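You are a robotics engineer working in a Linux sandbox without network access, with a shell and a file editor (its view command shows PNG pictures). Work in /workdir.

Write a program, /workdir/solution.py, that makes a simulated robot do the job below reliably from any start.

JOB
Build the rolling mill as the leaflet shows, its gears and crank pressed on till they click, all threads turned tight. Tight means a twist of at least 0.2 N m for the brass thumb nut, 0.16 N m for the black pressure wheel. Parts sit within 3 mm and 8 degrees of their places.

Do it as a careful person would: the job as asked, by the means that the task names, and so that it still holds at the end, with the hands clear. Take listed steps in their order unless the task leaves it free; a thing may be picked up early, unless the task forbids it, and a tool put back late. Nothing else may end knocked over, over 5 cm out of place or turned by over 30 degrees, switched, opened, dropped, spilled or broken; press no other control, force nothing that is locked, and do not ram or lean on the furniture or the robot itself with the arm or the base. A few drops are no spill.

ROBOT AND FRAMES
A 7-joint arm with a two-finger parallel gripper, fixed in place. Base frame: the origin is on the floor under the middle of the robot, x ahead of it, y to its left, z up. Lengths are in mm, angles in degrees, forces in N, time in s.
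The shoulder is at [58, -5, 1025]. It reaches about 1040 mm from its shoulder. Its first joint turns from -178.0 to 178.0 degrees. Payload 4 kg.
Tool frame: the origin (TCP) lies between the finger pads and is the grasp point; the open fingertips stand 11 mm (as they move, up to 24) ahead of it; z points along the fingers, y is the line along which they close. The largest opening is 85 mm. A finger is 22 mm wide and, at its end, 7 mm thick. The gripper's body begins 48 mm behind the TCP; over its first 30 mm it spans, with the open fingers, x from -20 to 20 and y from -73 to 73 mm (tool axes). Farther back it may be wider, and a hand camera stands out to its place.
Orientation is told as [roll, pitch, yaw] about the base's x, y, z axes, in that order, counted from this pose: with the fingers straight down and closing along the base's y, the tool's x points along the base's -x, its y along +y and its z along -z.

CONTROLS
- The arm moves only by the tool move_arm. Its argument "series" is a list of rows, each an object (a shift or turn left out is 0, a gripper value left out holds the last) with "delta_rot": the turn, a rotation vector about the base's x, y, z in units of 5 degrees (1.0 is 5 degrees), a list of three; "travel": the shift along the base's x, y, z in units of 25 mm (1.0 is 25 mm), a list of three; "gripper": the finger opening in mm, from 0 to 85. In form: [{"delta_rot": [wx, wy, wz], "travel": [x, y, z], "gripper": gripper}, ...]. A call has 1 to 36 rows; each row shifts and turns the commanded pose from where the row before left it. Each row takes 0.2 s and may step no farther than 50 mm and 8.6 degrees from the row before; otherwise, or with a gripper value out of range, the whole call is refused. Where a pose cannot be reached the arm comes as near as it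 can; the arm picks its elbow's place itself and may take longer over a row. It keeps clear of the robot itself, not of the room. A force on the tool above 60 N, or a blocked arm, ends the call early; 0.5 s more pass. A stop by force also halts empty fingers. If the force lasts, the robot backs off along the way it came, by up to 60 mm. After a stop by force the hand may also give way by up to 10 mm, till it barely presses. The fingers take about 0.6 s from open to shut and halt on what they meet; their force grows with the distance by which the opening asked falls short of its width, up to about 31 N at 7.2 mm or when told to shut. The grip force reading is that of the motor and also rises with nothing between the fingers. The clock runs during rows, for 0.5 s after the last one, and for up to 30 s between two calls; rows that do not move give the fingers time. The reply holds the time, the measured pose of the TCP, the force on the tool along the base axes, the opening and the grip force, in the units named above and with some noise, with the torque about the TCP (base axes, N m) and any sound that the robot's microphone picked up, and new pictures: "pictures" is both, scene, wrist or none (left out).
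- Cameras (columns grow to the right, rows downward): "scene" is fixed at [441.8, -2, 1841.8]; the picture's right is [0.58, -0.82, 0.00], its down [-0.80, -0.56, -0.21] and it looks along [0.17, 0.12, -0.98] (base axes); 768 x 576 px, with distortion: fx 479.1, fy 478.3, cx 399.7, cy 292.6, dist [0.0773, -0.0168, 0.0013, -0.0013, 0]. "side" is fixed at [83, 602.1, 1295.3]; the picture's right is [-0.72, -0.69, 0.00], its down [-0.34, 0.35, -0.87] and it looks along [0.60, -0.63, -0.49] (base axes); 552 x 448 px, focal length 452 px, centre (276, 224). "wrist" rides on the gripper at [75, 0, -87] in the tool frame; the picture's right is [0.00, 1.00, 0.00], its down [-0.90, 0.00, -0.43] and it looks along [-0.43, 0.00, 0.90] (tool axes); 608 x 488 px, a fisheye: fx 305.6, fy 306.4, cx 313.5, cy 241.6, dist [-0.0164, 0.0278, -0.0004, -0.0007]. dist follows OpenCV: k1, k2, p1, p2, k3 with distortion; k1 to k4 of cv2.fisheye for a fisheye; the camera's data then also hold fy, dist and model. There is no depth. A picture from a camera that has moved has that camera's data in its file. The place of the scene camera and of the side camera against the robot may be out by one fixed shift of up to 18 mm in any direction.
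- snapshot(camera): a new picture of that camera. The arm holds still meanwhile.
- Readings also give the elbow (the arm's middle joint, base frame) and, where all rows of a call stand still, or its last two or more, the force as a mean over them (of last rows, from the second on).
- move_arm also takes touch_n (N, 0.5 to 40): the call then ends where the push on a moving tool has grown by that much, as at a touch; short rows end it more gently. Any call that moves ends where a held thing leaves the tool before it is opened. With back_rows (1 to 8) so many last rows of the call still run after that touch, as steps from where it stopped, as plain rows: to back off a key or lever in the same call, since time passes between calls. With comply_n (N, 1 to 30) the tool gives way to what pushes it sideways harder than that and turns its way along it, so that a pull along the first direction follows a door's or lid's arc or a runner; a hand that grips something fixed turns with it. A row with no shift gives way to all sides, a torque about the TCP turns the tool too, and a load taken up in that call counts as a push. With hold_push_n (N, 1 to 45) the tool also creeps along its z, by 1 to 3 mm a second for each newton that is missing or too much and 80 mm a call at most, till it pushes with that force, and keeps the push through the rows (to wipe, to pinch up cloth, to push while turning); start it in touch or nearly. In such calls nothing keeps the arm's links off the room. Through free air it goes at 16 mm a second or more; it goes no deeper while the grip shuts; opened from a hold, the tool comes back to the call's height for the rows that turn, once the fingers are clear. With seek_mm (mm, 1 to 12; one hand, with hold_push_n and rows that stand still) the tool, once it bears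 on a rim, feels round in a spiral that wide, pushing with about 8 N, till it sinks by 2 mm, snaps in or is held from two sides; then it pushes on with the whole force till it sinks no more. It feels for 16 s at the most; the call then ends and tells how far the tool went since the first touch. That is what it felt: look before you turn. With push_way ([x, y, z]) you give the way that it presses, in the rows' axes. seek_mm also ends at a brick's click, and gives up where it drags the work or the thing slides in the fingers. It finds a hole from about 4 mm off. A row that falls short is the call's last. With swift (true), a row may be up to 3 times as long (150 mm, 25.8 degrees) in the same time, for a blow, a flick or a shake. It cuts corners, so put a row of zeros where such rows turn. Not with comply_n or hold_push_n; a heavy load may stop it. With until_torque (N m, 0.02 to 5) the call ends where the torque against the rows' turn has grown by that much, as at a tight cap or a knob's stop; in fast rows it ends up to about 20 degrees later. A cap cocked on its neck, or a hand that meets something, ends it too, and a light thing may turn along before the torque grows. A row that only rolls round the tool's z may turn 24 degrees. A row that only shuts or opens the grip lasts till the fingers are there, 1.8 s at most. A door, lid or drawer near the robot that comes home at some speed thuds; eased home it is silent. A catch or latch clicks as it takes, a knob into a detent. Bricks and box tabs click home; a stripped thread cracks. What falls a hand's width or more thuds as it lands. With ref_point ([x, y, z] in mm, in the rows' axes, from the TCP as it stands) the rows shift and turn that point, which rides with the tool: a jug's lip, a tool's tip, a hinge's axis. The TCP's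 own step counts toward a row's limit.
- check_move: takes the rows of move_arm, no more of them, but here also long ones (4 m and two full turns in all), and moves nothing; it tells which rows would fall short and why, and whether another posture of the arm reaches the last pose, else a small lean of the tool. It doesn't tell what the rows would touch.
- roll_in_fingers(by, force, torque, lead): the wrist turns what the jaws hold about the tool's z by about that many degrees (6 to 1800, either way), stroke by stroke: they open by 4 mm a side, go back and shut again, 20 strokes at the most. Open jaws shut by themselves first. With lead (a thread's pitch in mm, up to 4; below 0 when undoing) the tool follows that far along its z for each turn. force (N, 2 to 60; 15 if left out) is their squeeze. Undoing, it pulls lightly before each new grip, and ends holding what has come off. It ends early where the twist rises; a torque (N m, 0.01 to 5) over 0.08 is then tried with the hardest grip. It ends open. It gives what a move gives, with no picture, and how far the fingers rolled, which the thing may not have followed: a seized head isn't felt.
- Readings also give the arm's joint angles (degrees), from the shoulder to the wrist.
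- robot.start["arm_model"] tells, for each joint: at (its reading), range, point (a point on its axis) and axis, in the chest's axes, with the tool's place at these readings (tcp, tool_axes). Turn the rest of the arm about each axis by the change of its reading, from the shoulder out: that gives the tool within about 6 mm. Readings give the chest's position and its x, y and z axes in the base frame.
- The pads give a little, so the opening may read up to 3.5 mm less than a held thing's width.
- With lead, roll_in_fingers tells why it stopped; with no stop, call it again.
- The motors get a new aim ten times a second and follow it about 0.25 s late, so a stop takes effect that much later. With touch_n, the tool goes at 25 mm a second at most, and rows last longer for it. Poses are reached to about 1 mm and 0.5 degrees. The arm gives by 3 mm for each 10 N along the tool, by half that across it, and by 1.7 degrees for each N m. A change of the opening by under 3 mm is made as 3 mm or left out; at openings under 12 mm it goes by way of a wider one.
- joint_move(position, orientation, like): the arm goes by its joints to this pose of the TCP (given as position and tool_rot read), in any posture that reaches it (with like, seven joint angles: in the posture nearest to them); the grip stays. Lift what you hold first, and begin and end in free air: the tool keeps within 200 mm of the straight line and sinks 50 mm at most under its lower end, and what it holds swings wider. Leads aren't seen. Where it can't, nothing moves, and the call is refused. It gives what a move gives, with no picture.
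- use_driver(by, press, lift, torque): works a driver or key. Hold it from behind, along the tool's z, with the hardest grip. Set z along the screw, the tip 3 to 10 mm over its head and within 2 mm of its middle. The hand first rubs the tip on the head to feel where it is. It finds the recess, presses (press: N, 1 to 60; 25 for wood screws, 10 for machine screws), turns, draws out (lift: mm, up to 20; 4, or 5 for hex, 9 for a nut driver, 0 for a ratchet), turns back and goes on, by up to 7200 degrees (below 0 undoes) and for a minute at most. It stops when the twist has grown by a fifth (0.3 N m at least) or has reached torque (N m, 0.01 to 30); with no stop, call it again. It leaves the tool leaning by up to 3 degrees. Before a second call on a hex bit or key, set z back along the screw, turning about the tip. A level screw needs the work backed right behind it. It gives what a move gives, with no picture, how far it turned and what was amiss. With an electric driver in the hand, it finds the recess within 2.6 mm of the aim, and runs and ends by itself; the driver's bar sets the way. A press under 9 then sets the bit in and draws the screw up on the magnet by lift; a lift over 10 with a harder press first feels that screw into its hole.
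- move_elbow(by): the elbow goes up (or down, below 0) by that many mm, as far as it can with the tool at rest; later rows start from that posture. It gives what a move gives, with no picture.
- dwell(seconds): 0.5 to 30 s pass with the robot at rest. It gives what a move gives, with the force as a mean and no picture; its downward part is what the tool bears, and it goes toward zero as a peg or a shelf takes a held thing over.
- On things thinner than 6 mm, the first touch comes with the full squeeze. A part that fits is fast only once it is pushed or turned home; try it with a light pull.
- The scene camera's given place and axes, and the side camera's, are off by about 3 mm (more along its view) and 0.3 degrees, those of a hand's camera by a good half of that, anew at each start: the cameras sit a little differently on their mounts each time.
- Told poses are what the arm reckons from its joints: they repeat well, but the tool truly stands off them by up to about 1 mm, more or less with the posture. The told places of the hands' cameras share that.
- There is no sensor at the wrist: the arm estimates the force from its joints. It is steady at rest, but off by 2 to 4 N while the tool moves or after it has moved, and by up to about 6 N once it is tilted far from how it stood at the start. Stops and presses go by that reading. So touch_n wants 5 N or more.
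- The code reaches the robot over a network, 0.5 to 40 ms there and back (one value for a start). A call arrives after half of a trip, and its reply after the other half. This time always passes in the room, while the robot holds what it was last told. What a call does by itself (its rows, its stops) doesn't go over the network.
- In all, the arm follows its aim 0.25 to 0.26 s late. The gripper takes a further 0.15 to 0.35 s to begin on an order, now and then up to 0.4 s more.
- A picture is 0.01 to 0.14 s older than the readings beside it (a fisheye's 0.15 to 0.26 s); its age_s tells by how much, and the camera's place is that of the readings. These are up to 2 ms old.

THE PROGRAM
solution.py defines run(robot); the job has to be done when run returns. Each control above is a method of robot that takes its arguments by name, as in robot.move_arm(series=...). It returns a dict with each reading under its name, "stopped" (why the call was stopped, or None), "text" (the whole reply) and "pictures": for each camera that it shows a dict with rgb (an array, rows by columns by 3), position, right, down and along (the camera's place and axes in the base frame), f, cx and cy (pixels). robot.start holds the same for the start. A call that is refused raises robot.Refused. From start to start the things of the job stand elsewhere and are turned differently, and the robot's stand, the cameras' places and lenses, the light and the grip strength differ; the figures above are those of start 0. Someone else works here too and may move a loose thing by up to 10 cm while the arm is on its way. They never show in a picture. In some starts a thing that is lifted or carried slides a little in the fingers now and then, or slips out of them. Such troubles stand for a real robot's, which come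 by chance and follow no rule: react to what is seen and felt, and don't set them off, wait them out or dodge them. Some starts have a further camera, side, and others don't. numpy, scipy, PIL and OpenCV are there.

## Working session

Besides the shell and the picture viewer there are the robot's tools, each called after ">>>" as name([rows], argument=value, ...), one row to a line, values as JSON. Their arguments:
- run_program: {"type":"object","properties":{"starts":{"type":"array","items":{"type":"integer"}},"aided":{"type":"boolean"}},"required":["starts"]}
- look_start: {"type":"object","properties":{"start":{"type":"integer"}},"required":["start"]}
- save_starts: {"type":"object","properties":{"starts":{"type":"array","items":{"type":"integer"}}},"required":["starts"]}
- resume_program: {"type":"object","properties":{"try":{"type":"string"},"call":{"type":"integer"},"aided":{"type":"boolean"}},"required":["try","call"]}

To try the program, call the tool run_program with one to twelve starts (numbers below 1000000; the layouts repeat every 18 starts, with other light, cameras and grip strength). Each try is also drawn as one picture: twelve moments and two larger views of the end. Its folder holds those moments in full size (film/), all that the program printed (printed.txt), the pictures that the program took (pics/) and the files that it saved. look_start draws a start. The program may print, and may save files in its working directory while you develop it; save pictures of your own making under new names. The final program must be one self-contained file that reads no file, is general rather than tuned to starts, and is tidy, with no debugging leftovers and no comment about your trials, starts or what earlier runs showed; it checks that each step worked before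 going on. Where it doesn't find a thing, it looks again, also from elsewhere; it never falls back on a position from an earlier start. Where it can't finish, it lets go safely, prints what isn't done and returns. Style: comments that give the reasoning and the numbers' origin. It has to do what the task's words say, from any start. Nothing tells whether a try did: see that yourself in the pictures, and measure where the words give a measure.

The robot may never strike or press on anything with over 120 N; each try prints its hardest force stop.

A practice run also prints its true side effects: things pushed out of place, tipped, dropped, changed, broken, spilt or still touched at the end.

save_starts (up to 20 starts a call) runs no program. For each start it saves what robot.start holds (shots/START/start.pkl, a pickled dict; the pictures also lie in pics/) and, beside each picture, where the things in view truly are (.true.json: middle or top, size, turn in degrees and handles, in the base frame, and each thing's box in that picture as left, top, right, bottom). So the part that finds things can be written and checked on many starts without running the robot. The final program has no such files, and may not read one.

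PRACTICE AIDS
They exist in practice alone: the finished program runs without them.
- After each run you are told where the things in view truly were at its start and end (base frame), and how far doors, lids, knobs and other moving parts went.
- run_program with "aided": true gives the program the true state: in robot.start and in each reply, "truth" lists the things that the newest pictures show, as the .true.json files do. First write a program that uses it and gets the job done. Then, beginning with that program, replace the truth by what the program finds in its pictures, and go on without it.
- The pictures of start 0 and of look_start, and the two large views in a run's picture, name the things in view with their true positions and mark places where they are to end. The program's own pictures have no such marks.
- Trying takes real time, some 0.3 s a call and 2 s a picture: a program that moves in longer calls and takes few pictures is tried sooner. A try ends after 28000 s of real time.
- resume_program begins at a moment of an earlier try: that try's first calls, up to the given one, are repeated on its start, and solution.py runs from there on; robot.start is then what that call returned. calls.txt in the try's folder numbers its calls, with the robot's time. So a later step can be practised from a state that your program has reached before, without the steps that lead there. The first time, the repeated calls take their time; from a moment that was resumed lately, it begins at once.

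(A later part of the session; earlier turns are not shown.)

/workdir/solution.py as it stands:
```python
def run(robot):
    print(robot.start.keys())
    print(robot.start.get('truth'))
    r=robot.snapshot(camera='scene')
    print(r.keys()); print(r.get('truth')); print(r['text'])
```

```bash
mkdir -p /workdir/dev && cd /workdir/dev && cat > base.py <<'E'
import numpy as np, cv2, json, time, pickle
from scipy.spatial.transform import Rotation as Rot
np.set_printoptions(precision=2, suppress=True, linewidth=160)
DOWN = np.diag([-1.0, 1.0, -1.0])
def rz(a): return Rot.from_euler('z', a, degrees=True).as_matrix()
def ry(a): return Rot.from_euler('y', a, degrees=True).as_matrix()
def rx(a): return Rot.from_euler('x', a, degrees=True).as_matrix()
def unit(v): v=np.asarray(v,float); return v/np.linalg.norm(v,axis=-1,keepdims=True)
class Cam:
    def __init__(s, p):
        s.rgb = p.get('rgb'); s.pos = np.array(p['position'], float)
        R = np.array([p['right'], p['down'], p['along']], float)
        u,_,vt=np.linalg.svd(R); s.R=u@vt
        s.f = np.array([p['f'], p.get('fy', p['f'])]); s.c = np.array([p['cx'], p['cy']])
        s.fish = p.get('model') == 'fisheye'
        s.dist = np.array(p.get('dist', np.zeros(5)), float)
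    def project(s, P):
        q = (np.asarray(P, float) - s.pos) @ s.R.T
        x, y, z = q[..., 0], q[..., 1], q[..., 2]; k = s.dist
        if s.fish:
            r = np.hypot(x, y) + 1e-9; t = np.arctan2(r, z); t2 = t*t
            d = t*(1+t2*(k[0]+t2*(k[1]+t2*(k[2]+t2*k[3]))))/r
            u, v = x*d, y*d
        else:
            x, y = x/z, y/z; r2 = x*x+y*y; g = 1+r2*(k[0]+r2*(k[1]+r2*k[4]))
            u = x*g+2*k[2]*x*y+k[3]*(r2+2*x*x); v = y*g+k[2]*(r2+2*y*y)+2*k[3]*x*y
        return np.stack([u, v], -1)*s.f+s.c
    def ray(s, px):
        px = np.asarray(px, float); K = np.array([[s.f[0],0,s.c[0]],[0,s.f[1],s.c[1]],[0,0,1]])
        pts = px.reshape(-1,1,2).copy()
        n = cv2.fisheye.undistortPoints(pts, K, s.dist) if s.fish else cv2.undistortPoints(pts, K, s.dist)
        n = n.reshape(px.shape)
        return unit(np.concatenate([n, np.ones(n.shape[:-1]+(1,))], -1) @ s.R)
    def at_z(s, px, z):
        d = s.ray(px); return s.pos + d*((z-s.pos[2])/d[..., 2:3])
def load(path):
    from PIL import Image
    p = json.load(open(path[:-4]+'.json')); p['rgb'] = np.array(Image.open(path).convert('RGB')); return Cam(p)
def tri(obs):
    A = np.zeros((3,3)); b = np.zeros(3)
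    for c, px in obs:
        d = c.ray(px); M = np.eye(3)-np.outer(d, d); A += M; b += M@c.pos
    P = np.linalg.solve(A, b)
    return P, [np.round(c.project(P)-px,1) for c, px in obs]
def plane_view(c, o, ex, ey, w, h, s):
    """picture of plane: o centre, ex right, ey up; w,h in mm; s px/mm"""
    u = (np.arange(int(w*s))+.5)/s-w/2; v = h/2-(np.arange(int(h*s))+.5)/s
    P = np.asarray(o,float)+u[None,:,None]*np.asarray(ex,float)+v[:,None,None]*np.asarray(ey,float)
    m = c.project(P).astype(np.float32)
    return cv2.remap(c.rgb, m[...,0], m[...,1], cv2.INTER_CUBIC)
CAM_POS=np.array([75.,0,-87.]); CAM_ALONG=unit([-0.4296,0,0.9031])
class Arm:
    def __init__(s, robot):
        s.robot = robot; s.take(robot.start); s.cp=s.p.copy(); s.cR=s.R.copy()
    def take(s, r):
        s.r = r; s.p = np.array(r['position'], float)
        s.R = Rot.from_euler('xyz', r['tool_rot'], degrees=True).as_matrix() @ DOWN
        s.F=np.array(r['wrist_force']); s.T=np.array(r['torque']); s.open=r['opening']
        return r
    def rows(s, p0, R0, p, R, step=45., turn=8.):
        w = Rot.from_matrix(R@R0.T).as_rotvec(degrees=True); d = np.asarray(p,float)-p0
        n = max(1, int(np.ceil(max(np.linalg.norm(d)/step, np.linalg.norm(w)/turn))))
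        return [dict(travel=list(d/n/25), delta_rot=list(w/n/5)) for _ in range(n)]
    def go(s, p=None, R=None, grip=None, step=45., turn=8., still=0, tag='', **kw):
        p = s.p if p is None else np.asarray(p,float); R = s.R if R is None else R
        rows = s.rows(s.p, s.R, p, R, step, turn)+[{'travel':[0,0,0]} for _ in range(still)]
        if grip is not None: rows[0]['gripper'] = float(grip)
        while rows:
            k=dict(kw)
            if len(rows)>36: k.pop('pictures',None)
            r = s.take(s.robot.move_arm(series=rows[:36], **k)); rows = rows[36:]
            if r['stopped']: break
        s.show(tag, p, R)
        return r
    def show(s, tag, p=None, R=None):
        r=s.r
        extra=[l for l in r['text'].split('\n') if l.split(':')[0] not in ('t','position','tool_rot','wrist_force','torque','opening','gripper_force','joint angles','elbow','chest position','chest axes')]
        e = '' if p is None else f'err {s.p-p} {Rot.from_matrix(s.R@R.T).as_rotvec(degrees=True)}'
        print(tag, f"t{r['t']:.1f} p{s.p} {e} F{s.F} T{s.T} o{s.open} g{r['gripper_force']}", ' | '.join(extra))
    def snap(s, cam='wrist'):
        return Cam(s.robot.snapshot(camera=cam)['pictures'][cam])
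E
cat > t.py <<'E'
from base import *
sc=load('../shots/0/pics/000_scene.png');w=load('../shots/0/pics/000_wrist.png');sd=load('../shots/0/pics/000_side.png')
print(tri([(sc,(552,299)),(w,(379,365))]))
print(tri([(sc,(597,317)),(w,(325,373)),(sd,(291,189))]))
print(tri([(sc,(426,356)),(w,(490,239)),(sd,(312,271))]))
print('leaf BR',tri([(sc,(466,207)),(sd,(162,237))]))
print('leaf BL',tri([(sc,(291,203)),(sd,(52,373))]))
print('leaf TR',tri([(sc,(482,82)),(sd,(80,123))]))
E
python3 t.py
```

```text
(array([ 827.3 , -158.46,  740.04]), [array([-2.4, -0. ]), array([-2.1,  1.5])])
(array([ 845.67, -264.44,  752.58]), [array([-0.9,  0.7]), array([-0.4,  5.5]), array([1.2, 3. ])])
(array([547.2 ,   1.22, 755.39]), [array([-0.6,  1.2]), array([0.7, 6.3]), array([2.4, 3. ])])
leaf BR (array([903.81, 126.96, 750.19]), [array([-0.1, -0.6]), array([0.6, 0.2])])
leaf BL (array([669.12, 479.2 , 755.52]), [array([-0.7, -1.9]), array([3.2, 0.6])])
leaf TR (array([1020.41,  211.93, 1016.98]), [array([-0.2, -0.8]), array([0.8, 0.3])])
```

```bash
cd /workdir/dev && cat > e1.py <<'E'
def run(robot):
    a=Arm(robot)
    BL=np.array([669.,479,753]);BR=np.array([904.,127,753]);TR=np.array([1020.,212,1017])
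    ex=unit(BR-BL); ey=TR-BR; ey=unit(ey-ex*(ey@ex)); n=np.cross(ex,ey)
    R=np.stack([-ey,np.cross(-n,-ey),-n],1)
    a.go([550,100,1080],rz(34)@DOWN,tag='pre',pictures='both')
    a.go(BL+ex*210+ey*230+n*200,R,tag='far',still=2,pictures='wrist')
    for j,v in enumerate((215,135,52)):
        for i in (range(5) if j!=1 else range(4,-1,-1)):
            u=50+80*i
            a.go(BL+ex*u+ey*(v+70)+n*36,R,tag=f'{j}{i}',still=2,pictures='wrist')
    a.go(BL+ex*210+ey*230+n*200,R,tag='far')
E
cat base.py e1.py > ../solution.py
```

```text
(no output)
```

>>> run_program(starts=[0], aided=true)

```text
start 0: the program ran to its end; ended at 28 s after 18 calls; force stops 0; side effects: none; picture: runs/004_start0/film.png
truly, at the start (base frame, mm): 
truly, at the end (base frame, mm): 
27 -0.2 ] F[-3.1  1.6  0.1] T[-0.15 -0.03 -0.3 ] o85.2 g0.1 mean force: [-2.66, 1.84, 0.34] | joints allow a turn about the tool's z of: [60.0, -340.0]
14 t14.2 p[929.3 209.1 950.9] err [-0.34  0.97  0.63] [-0.13 -0.15  0.12] F[-2.7  2.1  0.3] T[-0.28 -0.12 -0.39] o85.2 g0.0 mean force: [-2.88, 2.14, 0.33] | joints allow a turn about the tool's z of: [80.0, -360.0]
13 t15.6 p[885.4 274.4 950.3] err [ 0.18 -0.26  0.03] [ 0.15  0.03 -0.06] F[-1.7  1.9 -0.2] T[-0.35 -0.06 -0.25] o85.2 g0.1 mean force: [-2.15, 2.36, -0.35] | joints allow a turn about the tool's z of: [100.0, -360.0]
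12 t16.9 p[841.4 340.4 950.1] err [ 0.6  -0.8  -0.17] [ 0.15  0.03 -0.06] F[-1.7  1.5 -0.5] T[-0.26 -0.13 -0.16] o85.2 g0.0 mean force: [-1.72, 1.54, -0.38] | joints allow a turn about the tool's z of: [180.0, -360.0]
11 t18.2 p[796.3 408.9 950.7] err [-0.08  1.17  0.43] [-0.22  0.15  0.1 ] F[-1.8  1.9  0.1] T[-0.35 -0.03 -0.29] o85.2 g0.0 mean force: [-2.15, 2.07, 0.3] | joints allow a turn about the tool's z of: [170.0, -360.0]
10 t19.6 p[752.1 474.  950.1] err [ 0.14 -0.27 -0.17] [-0.22  0.15  0.2 ] F[-2.3  1.9  0.4] T[-0.21 -0.15 -0.28] o85.2 g0.0 mean force: [-2.16, 1.83, 0.4] | joints allow a turn about the tool's z of: [170.0, -360.0]
20 t20.9 p[719.  452.3 877.2] err [ 0.03  0.06 -0.17] [ 0.08 -0.37 -0.29] F[-1.9  1.   0.9] T[-0.33 -0.08 -0.13] o85.2 g0.0 mean force: [-2.01, 1.24, 0.83] | joints allow a turn about the tool's z of: [160.0, -360.0]
21 t22.2 p[763.2 384.7 877.5] err [-0.18 -1.    0.13] [0.05 0.09 0.15] F[-2.6  2.6  0. ] T[-0.54 -0.03 -0.35] o85.2 g0.1 mean force: [-2.47, 2.66, 0.1] | joints allow a turn about the tool's z of: [170.0, -360.0]
22 t23.6 p[807.7 319.3 877. ] err [-0.1   0.13 -0.37] [0.05 0.09 0.15] F[-2.5  2.2  1. ] T[-0.4  -0.13 -0.38] o85.2 g0.0 mean force: [-2.11, 2.02, 0.47] | joints allow a turn about the tool's z of: [180.0, -360.0]
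23 t24.9 p[852.3 253.2 877.2] err [ 0.08  0.57 -0.17] [ 0.06  0.09 -0.15] F[-2.4  1.9 -0.4] T[-0.09 -0.17 -0.23] o85.2 g0.0 mean force: [-1.94, 1.93, -0.29] | joints allow a turn about the tool's z of: [180.0, -360.0]
24 t26.2 p[896.9 186.1 877.9] err [0.26 0.   0.53] [ 0.06  0.09 -0.15] F[-2.2  2.9 -0.5] T[-0.53 -0.18 -0.45] o85.2 g0.0 mean force: [-2.08, 2.54, -0.03] | joints allow a turn about the tool's z of: [120.0, -360.0]
far t28.1 p[ 730.7  268.  1050.7] err [-0.24  0.15  0.08] [ 0.13 -0.1   0.16] F[-1.7  1.5 -1.4] T[-0.13 -0.26 -0.28] o85.2 g0.1 joints allow a turn about the tool's z of: [170.0, -360.0]
```

```bash
ls /workdir/runs/*/pics | tail -50
```

```text
000_side.json
000_side.png
000_wrist.json
000_wrist.png
001_scene.json
001_scene.png

/workdir/runs/004_start0/pics:
000_scene.json
000_scene.png
000_side.json
000_side.png
000_wrist.json
000_wrist.png
001_scene.json
001_scene.png
001_wrist.json
001_wrist.png
002_wrist.json
002_wrist.png
003_wrist.json
003_wrist.png
004_wrist.json
004_wrist.png
006_wrist.json
006_wrist.png
007_wrist.json
007_wrist.png
008_wrist.json
008_wrist.png
009_wrist.json
009_wrist.png
011_wrist.json
011_wrist.png
012_wrist.json
012_wrist.png
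013_wrist.json
013_wrist.png
014_wrist.json
014_wrist.png
016_wrist.json
016_wrist.png
017_wrist.json
017_wrist.png
018_wrist.json
018_wrist.png
019_wrist.json
019_wrist.png
021_wrist.json
021_wrist.png
```

```bash
cd /workdir/dev; head -8 ../runs/004_start0/printed.txt; head -5 ../runs/004_start0/calls.txt; cat > t.py <<'E'
from base import *
import glob
from PIL import Image
fs=sorted(glob.glob('../runs/004_start0/pics/*wrist.png'))[3:]
print(len(fs))
BL=np.array([669.,479,753]);BR=np.array([904.,127,753]);TR=np.array([1020.,212,1017])
ex=unit(BR-BL); ey=TR-BR; ey=unit(ey-ex*(ey@ex)); n=np.cross(ex,ey)
k=0;ims={}
for j,v in enumerate((215,135,52)):
    for i in (range(5) if j!=1 else range(4,-1,-1)):
        c=load(fs[k]);k+=1
        ims[j*5+i]=plane_view(c,BL+ex*(50+80*i)+ey*v,ex,ey,100,100,7)
Image.fromarray(np.vstack([np.hstack([ims[i] for i in range(3)]),np.hstack([ims[i] for i in range(3,6)])])).save('../pics/l1.png')
Image.fromarray(np.vstack([np.hstack([ims[i] for i in range(6,9)]),np.hstack([ims[i] for i in range(9,12)])])).save('../pics/l2.png')
Image.fromarray(np.hstack([ims[i] for i in range(12,15)])).save('../pics/l3.png')
E
python3 t.py
```

```text
pre t2.6 p[ 549.2  100.7 1079.9] err [-0.8  0.7 -0.1] [-0.11  0.17 -0.1 ] F[-0.4  0.1  0.2] T[0.16 0.07 0.1 ] o85.2 g0.0 joints allow a turn about the tool's z of: [20.0, -360.0]
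far t5.4 p[ 731.6  266.2 1051. ] err [ 0.66 -1.65  0.38] [0.11 0.01 0.05] F[-2.5  1.6  0. ] T[-0.43 -0.29 -0.25] o85.2 g0.1 mean force: [-2.42, 2.02, 0.61] | joints allow a turn about the tool's z of: [170.0, -360.0]
00 t7.6 p[ 783.4  496.1 1020.2] err [-0.37  0.6  -0.34] [0.15 0.03 0.14] F[-1.8  2.  -0.1] T[-0.28 -0.16 -0.15] o85.2 g0.1 mean force: [-1.73, 2.21, -0.59] | joints allow a turn about the tool's z of: [60.0, -360.0]
01 t8.9 p[ 828.4  428.3 1021. ] err [ 0.21 -0.67  0.46] [-0.06  0.01 -0.02] F[-2.8  2.2 -0.3] T[-0.27 -0.34 -0.33] o85.2 g0.0 mean force: [-2.24, 2.29, 0.09] | joints allow a turn about the tool's z of: [70.0, -360.0]
02 t10.2 p[ 872.3  363.3 1020.2] err [-0.31  0.87 -0.34] [-0.06  0.01 -0.02] F[-1.8  2.3  0.2] T[-0.28 -0.03 -0.34] o85.2 g0.0 mean force: [-1.72, 2.03, 0.23] | joints allow a turn about the tool's z of: [70.0, -360.0]
03 t11.6 p[ 917.6  295.  1021. ] err [ 0.57 -0.9   0.46] [-0.06  0.01 -0.02] F[-2.9  1.9  0.5] T[-0.35 -0.19 -0.32] o85.2 g0.0 mean force: [-2.6, 1.81, 0.02] | joints allow a turn about the tool's z of: [60.0, -360.0]
04 t12.9 p[ 960.8  229.6 1019.9] err [-0.65  0.24 -0.64] [ 0.06 -0.27 -0.2 ] F[-3.1  1.6  0.1] T[-0.15 -0.03 -0.3 ] o85.2 g0.1 mean force: [-2.66, 1.84, 0.34] | joints allow a turn about the tool's z of: [60.0, -340.0]
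14 t14.2 p[929.3 209.1 950.9] err [-0.34  0.97  0.63] [-0.13 -0.15  0.12] F[-2.7  2.1  0.3] T[-0.28 -0.12 -0.39] o85.2 g0.0 mean force: [-2.88, 2.14, 0.33] | joints allow a turn about the tool's z of: [80.0, -360.0]
1 2.6 s move_arm
2 5.4 s move_arm
3 7.6 s move_arm
4 8.9 s move_arm
5 10.2 s move_arm
15
```

View /workdir/pics/l1.png

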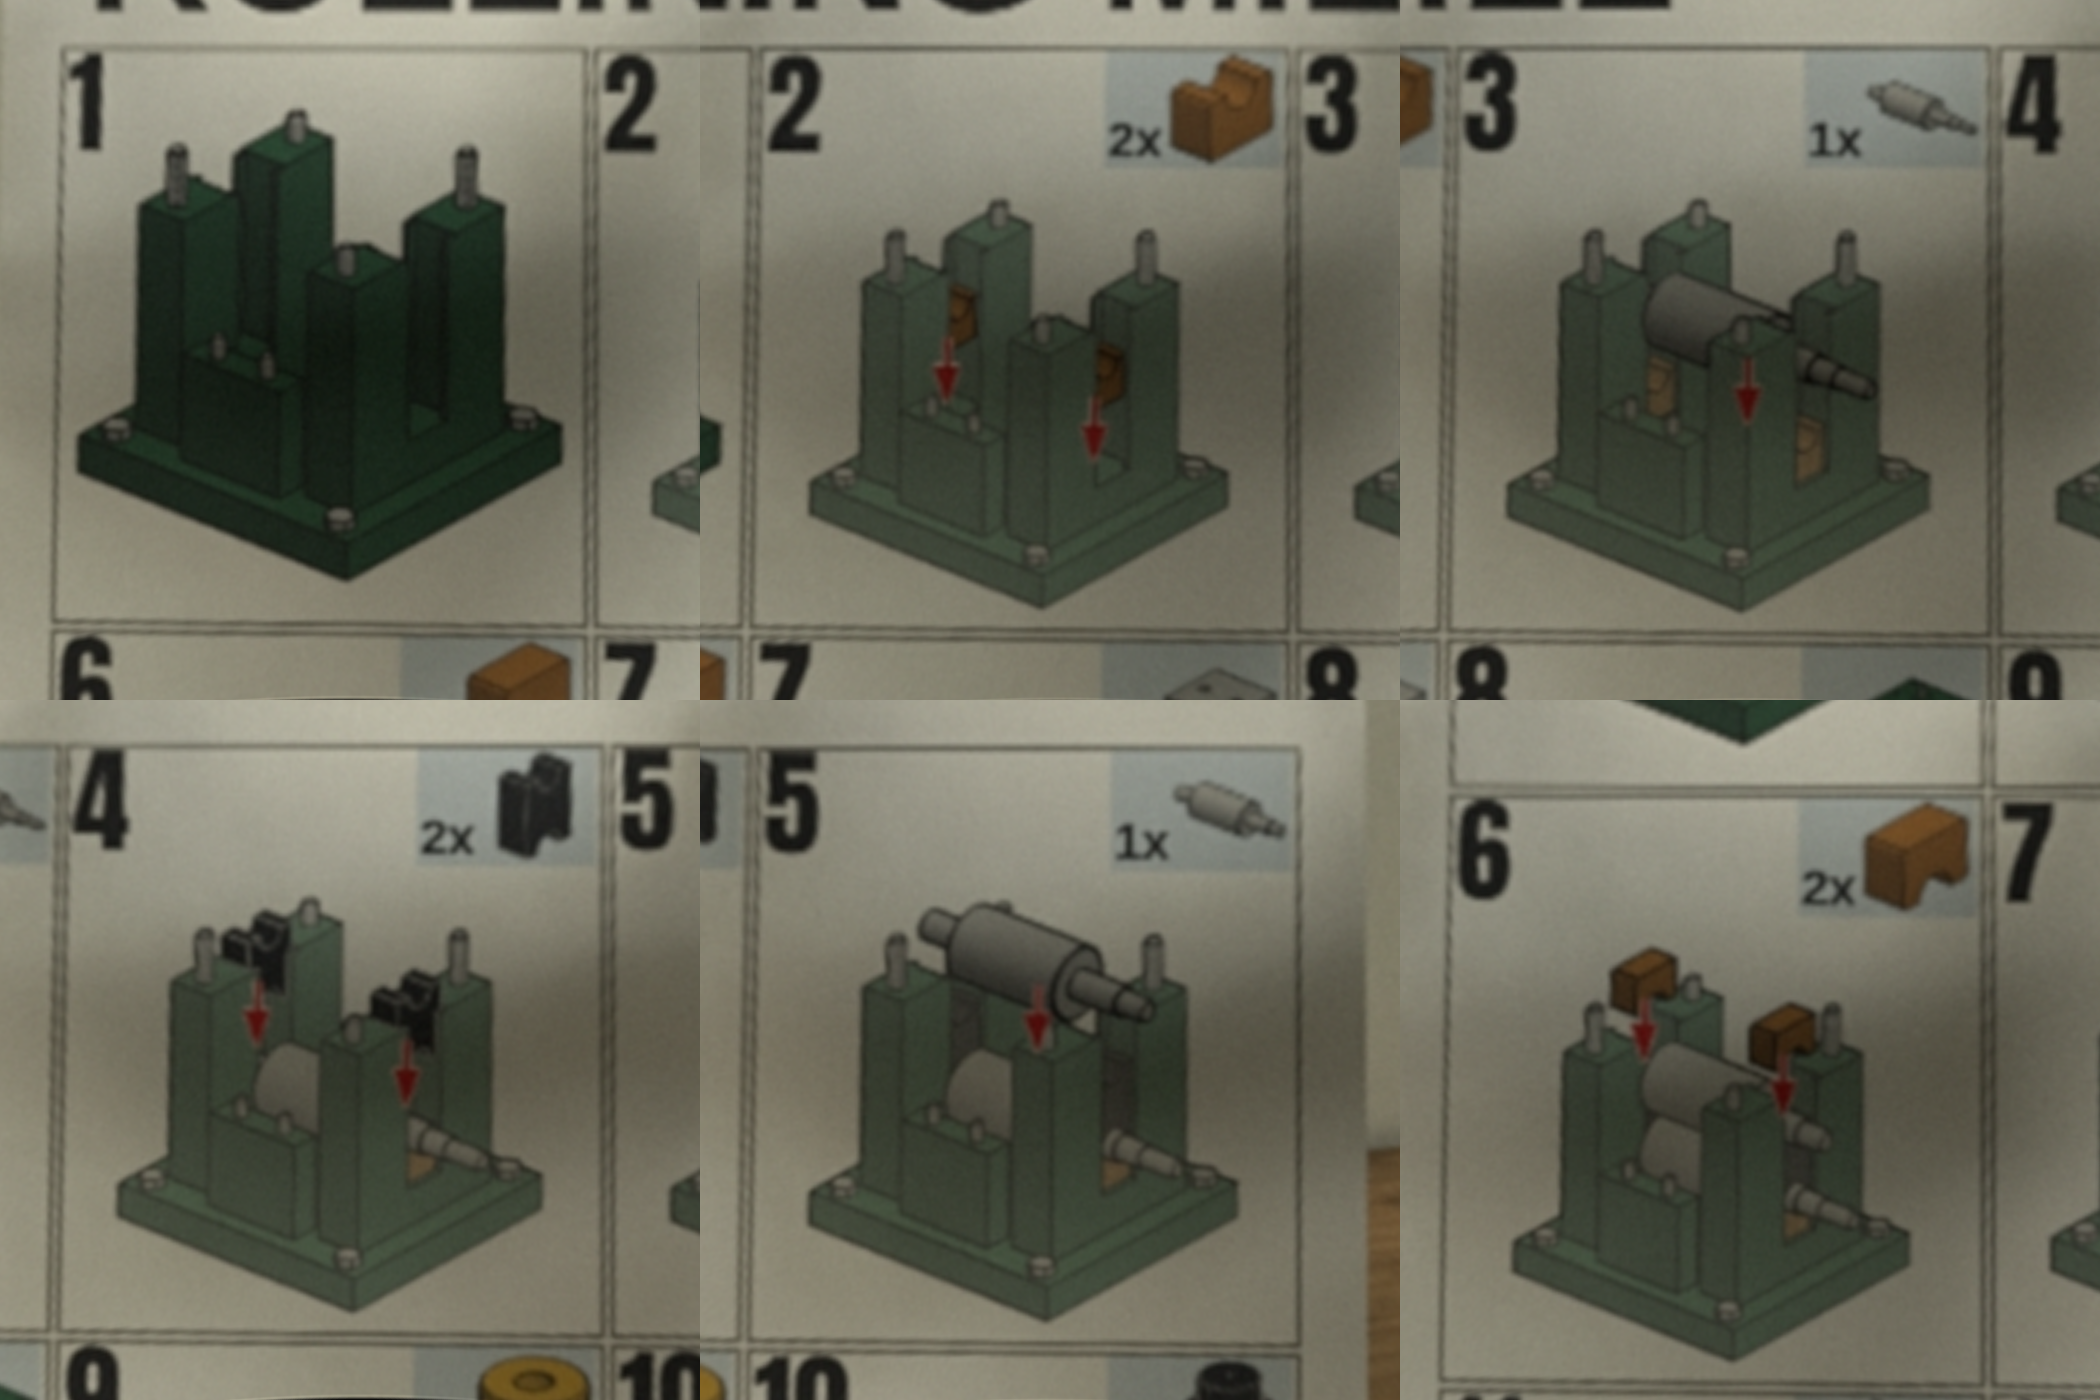

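View /workdir/pics/l2.png

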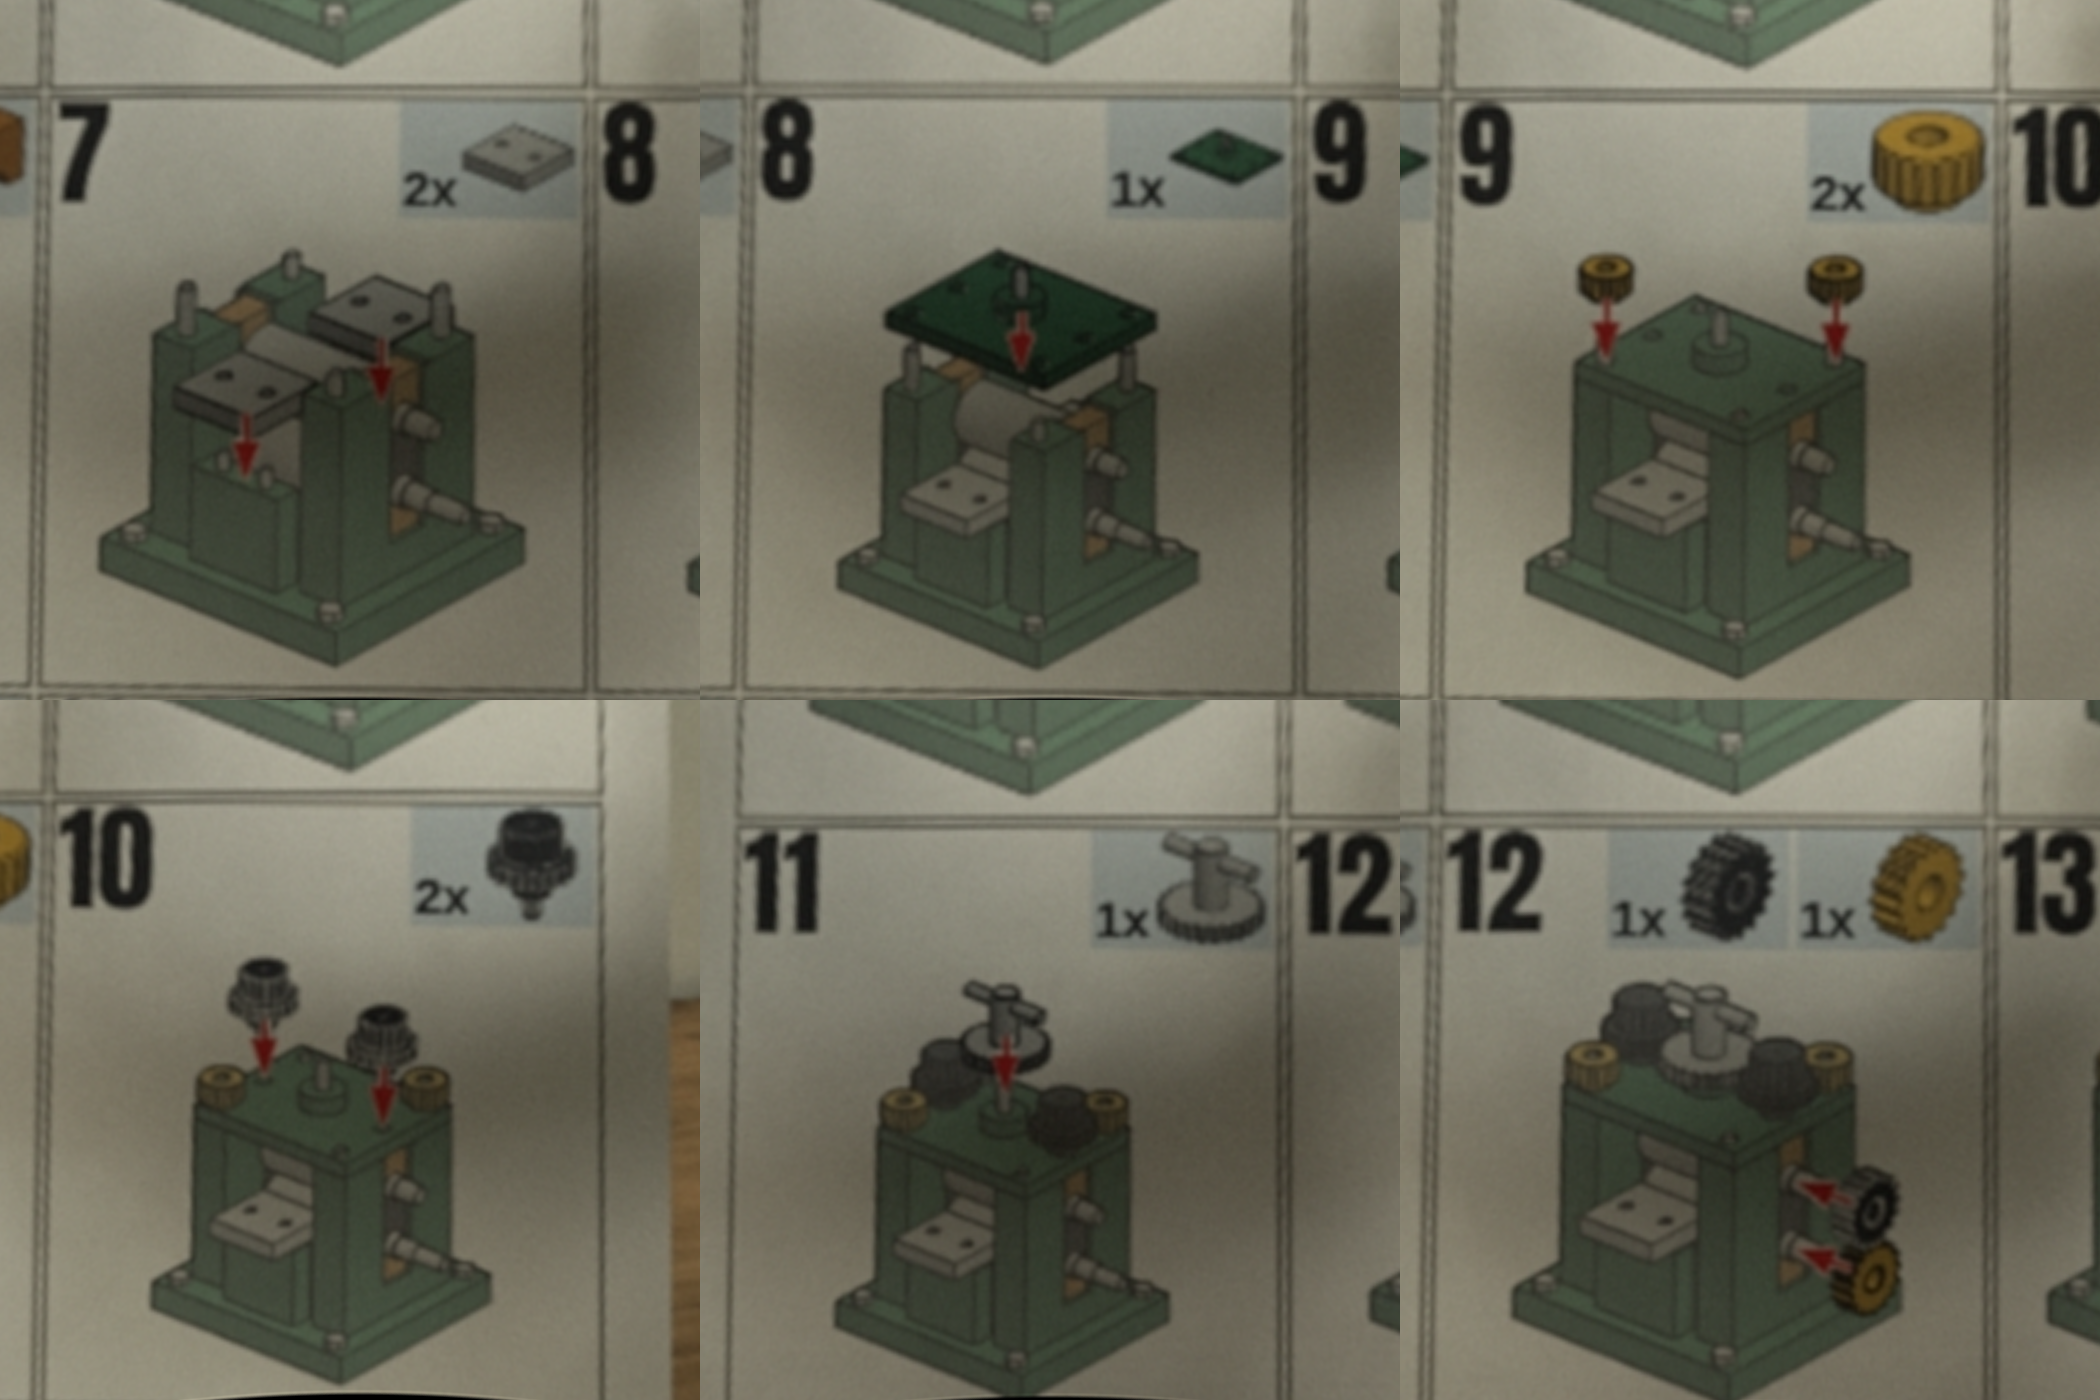

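View /workdir/pics/l3.png

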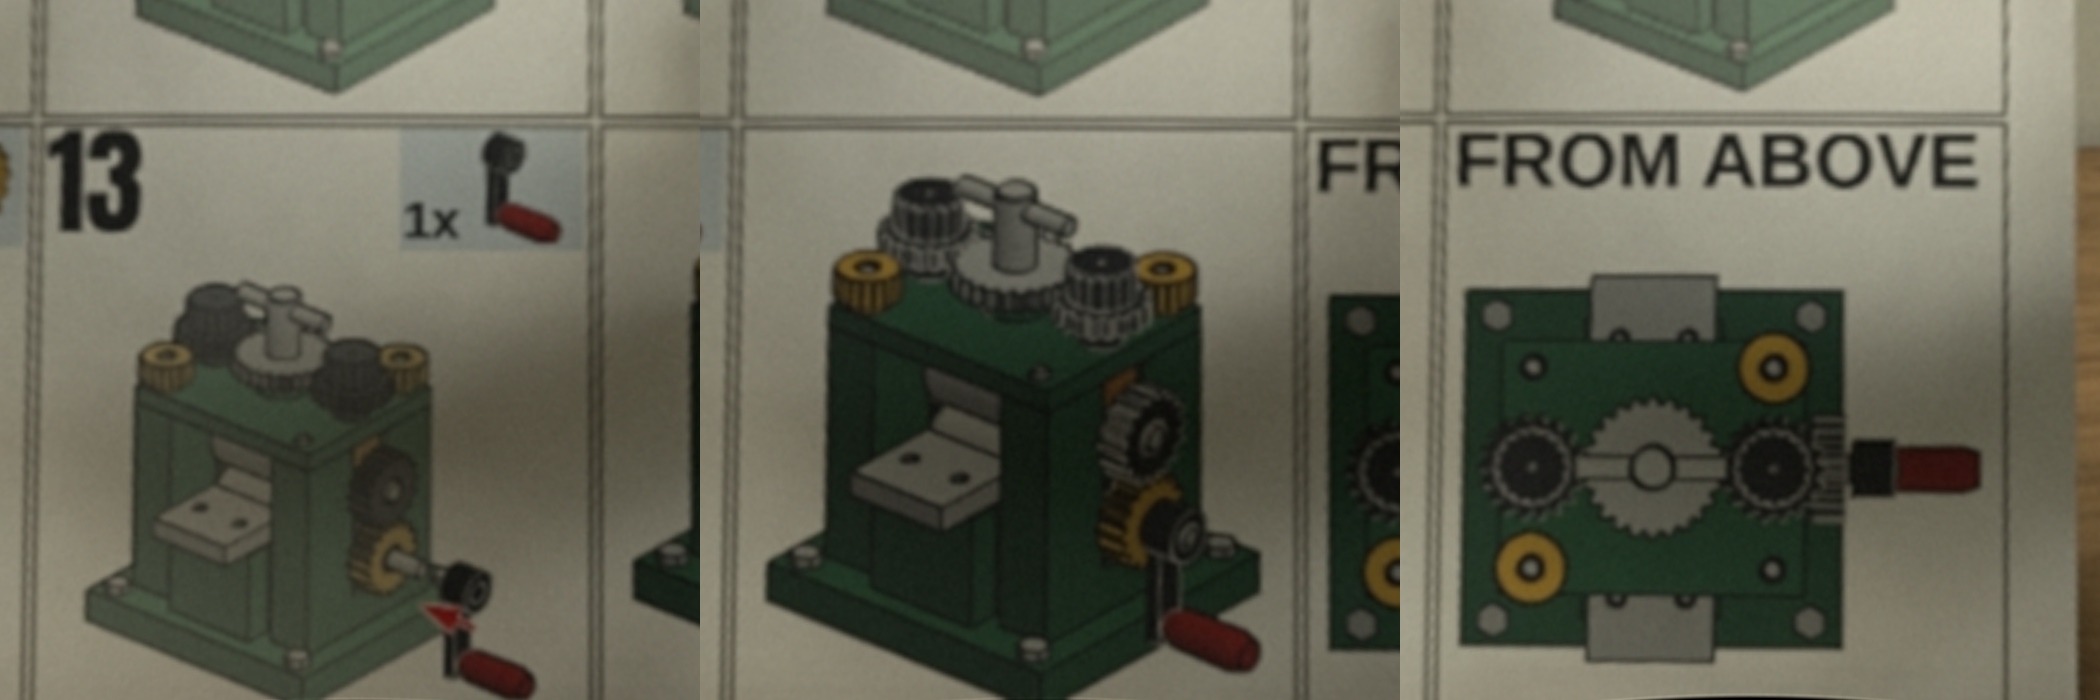

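```bash
cd /workdir/dev
cat > t.py <<'E'
from base import *
sc=load('../shots/0/pics/000_scene.png')
for k,px in dict(frame=(421,296),plate=(429,241),nut=(386,253),wheel=(487,354),wheel2=(495,220),T=(601,232),crank=(466,288),gears=(511,301),wood=(547,263),tab=(426,356),low=(459,328),low2=(391,370),up=(383,346),up2=(362,321),sp=(385,323),sp2=(319,335),rol=(320,276),e1=(276,423),e2=(659,355)).items():
    print(k,sc.at_z(np.array(px,float),760))
E
python3 t.py
```

```text
frame [656.6   88.94 760.  ]
plate [777.14 149.05 760.  ]
nut [694.51 215.07 760.  ]
wheel [ 632.14 -107.35  760.  ]
wheel2 [910.51  50.08 760.  ]
T [1026.28 -168.85  760.  ]
crank [732.1   14.57 760.  ]
gears [765.73 -86.49 760.  ]
wood [ 890.11 -106.1   760.  ]
tab [549.64   1.69 760.  ]
low [644.99 -23.82 760.  ]
low2 [479.26  47.96 760.  ]
up [512.39  93.59 760.  ]
up2 [531.22 165.88 760.  ]
sp [557.57 120.32 760.  ]
sp2 [449.73 226.42 760.  ]
rol [560.81 307.93 760.  ]
e1 [245.68 186.13 760.  ]
e2 [ 848.82 -414.78  760.  ]
```

```bash
cd /workdir/dev && cat > e2.py <<'E'
def run(robot):
    a=Arm(robot)
    out={}
    def view(name,tgt,yaw,tilt,dist,off=10,via=None):
        # tool tilted forward by tilt; target off degrees above the optical axis
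        R=rz(yaw)@ry(-tilt)@DOWN
        d=R@(ry(off)@CAM_ALONG)
        p=np.array(tgt,float)-d*dist-R@CAM_POS
        if via:
            a.go([a.p[0],a.p[1],via]); a.go([p[0],p[1],via],R)
        r=a.go(p,R,still=2,pictures='wrist',tag=name)
        out[name]=r['pictures']['wrist']
    a.go([550,100,1080],rz(45)@DOWN)
    F=[652,85,800]
    view('over',F,45,0,330)
    for yaw in (45,-45,-135,135):
        if yaw==135: a.go(R=rz(0)@DOWN)
        view(f'F{yaw}',F,yaw,0,215,via=950)
    view('Ftop',F,45,0,205,off=25,via=950)
    view('Fo1',F,45,30,220,via=950)
    view('Fo2',F,135,30,220,via=950)
    view('Fo3',F,-45,30,220,via=950)
    for n,t,yaws in (('rol',(561,308),(-40,50)),('sp',(450,226),(0,70)),('low',(490,65),(0,80)),('wheel',(632,-107),(20,90)),('gears',(760,-80),(45,135)),('T',(1026,-169),(0,-45)),('nut',(827,-158),(20,)),('plate',(777,149),(135,))):
        for k,yaw in enumerate(yaws):
            view(f'{n}{yaw}',t+(760,),yaw,0,150,off=20,via=950)
            view(f'{n}{yaw}o',t+(760,),yaw,35,175,off=10,via=950 if n=='plate' else None)
    a.go([a.p[0],a.p[1],1000])
    pickle.dump(out,open('views.pkl','wb'))
E
cat base.py e2.py > ../solution.py; python3 -c "
from base import *
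for tilt,dist,off in ((0,215,10),(0,205,25),(30,220,10),(0,150,20),(35,175,10)):
    R=ry(-tilt)@DOWN;d=R@(ry(off)@CAM_ALONG);print(d,-d*dist-R@CAM_POS,-d*dist)
"
```

```text
[ 0.27  0.   -0.96] [ 17.76  -0.   120.24] [-57.24  -0.   207.24]
[ 0.01  0.   -1.  ] [ 73.43  -0.   117.99] [ -1.57  -0.   204.99]
[ 0.71  0.   -0.7 ] [-48.3   -0.   116.52] [-156.75   -0.    154.36]
[ 0.09  0.   -1.  ] [60.78 -0.   62.32] [-14.22  -0.   149.32]
[ 0.77  0.   -0.64] [-23.58  -0.    83.21] [-134.92   -0.    111.45]
```

```bash
cd /workdir/dev && sed -i "s/yaw,0,150,off=20,via=950/yaw,0,230 if n=='plate' else 155,off=10,via=950/; s/yaw,35,175,off=10/yaw,35,260 if n=='plate' else 175,off=10/" e2.py; cat base.py e2.py > ../solution.py
```

```text
(no output)
```

>>> run_program(starts=[0], aided=true)

```text
start 0: the program ran to its end; ended at 145 s after 86 calls; force stops 0; side effects: none; picture: runs/005_start0/film.png
truly, at the start (base frame, mm): 
truly, at the end (base frame, mm): 
at its end (1 is at the shoulder); short by 16.0 mm and 6.0 degrees) | joints allow a turn about the tool's z of: [180.0, -170.0]
nut20o t131.9 p[ 805.1 -166.   843.2] err [ 0.26  0.06 -0.01] [ 0.  -0.   0.1] F[-1.6  1.   0.5] T[-0.31 -0.16 -0.11] o85.2 g0.1 mean force: [-1.81, 1.03, 0.65] | joints allow a turn about the tool's z of: [210.0, -170.0]
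 t133.8 p[ 805.3 -165.6  949.8] err [ 0.2  0.4 -0.2] [0. 0. 0.] F[-2.4  0.2  0.3] T[-0.04 -0.17 -0.07] o85.2 g0.0 joints allow a turn about the tool's z of: [210.0, -160.0]
 t137.4 p[771.  103.6 949.1] err [  3.73 -55.13  -0.9 ] [  6.71  -2.09 -18.48] F[-0.3  1.3 -1.1] T[-0.21  0.14 -0.03] o85.2 g0.1 out of reach, approached as far as the arm can: row 13 (row 13: joint 4 at its end (1 is at the shoulder); short by 11.0 mm and 4.0 degrees) | joints allow a turn about the tool's z of: [280.0, -70.0]
plate135 t140.7 p[767.4 128.  924.8] err [  0.13 -30.73  30.1 ] [  3.83  -1.63 -10.46] F[-0.4  0.2 -0.8] T[-0.06  0.06  0.04] o85.2 g0.0 out of reach, approached as far as the arm can: row 2 (row 2: joint 4 at its end (1 is at the shoulder); short by 17.0 mm and 5.0 degrees) | joints allow a turn about the tool's z of: [280.0, -60.0]
 t142.1 p[765.7 128.  934.1] err [ -1.7   0.  -15.9] [ 0.03 -0.22  0.09] F[-1.1  0.  -1.4] T[-0.09 -0.16 -0.04] o85.2 g0.1 out of reach, approached as far as the arm can: row 1 (row 1: joint 4 at its end (1 is at the shoulder); short by 16.0 mm and 0.0 degrees) | joints allow a turn about the tool's z of: [280.0, -60.0]
 t143.0 p[765.7 127.9 934. ] err [-74.31  41.91 -16.  ] [-23.11 -24.19 -11.25] F[-1.   0.1 -1.5] T[-0.1  -0.15 -0.04] o85.2 g0.1 out of reach, approached as far as the arm can: row 1 (row 1: joint 4 at its end (1 is at the shoulder); short by 17.0 mm and 7.0 degrees) | joints allow a turn about the tool's z of: [280.0, -60.0]
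plate135o t143.9 p[765.8 126.4 932.9] err [-74.21  40.41  35.56] [-22.67 -23.93 -11.31] F[-0.9  0.8  0.2] T[-0.21  0.06 -0.06] o85.2 g0.0 out of reach, approached as far as the arm can: row 1 (row 1: joint 4 at its end (1 is at the shoulder); short by 18.0 mm and 7.0 degrees) | joints allow a turn about the tool's z of: [280.0, -60.0]
 t145.2 p[764.4 126.7 943.3] err [ -1.4   0.3 -56.7] [ 0.2  -0.47  0.48] F[-0.5  1.3 -1.5] T[-0.31 -0.06 -0.05] o85.2 g0.0 out of reach, approached as far as the arm can: row 1 (row 1: joint 4 at its end (1 is at the shoulder); short by 23.0 mm and 0.0 degrees) | joints allow a turn about the tool's z of: [280.0, -60.0]
```

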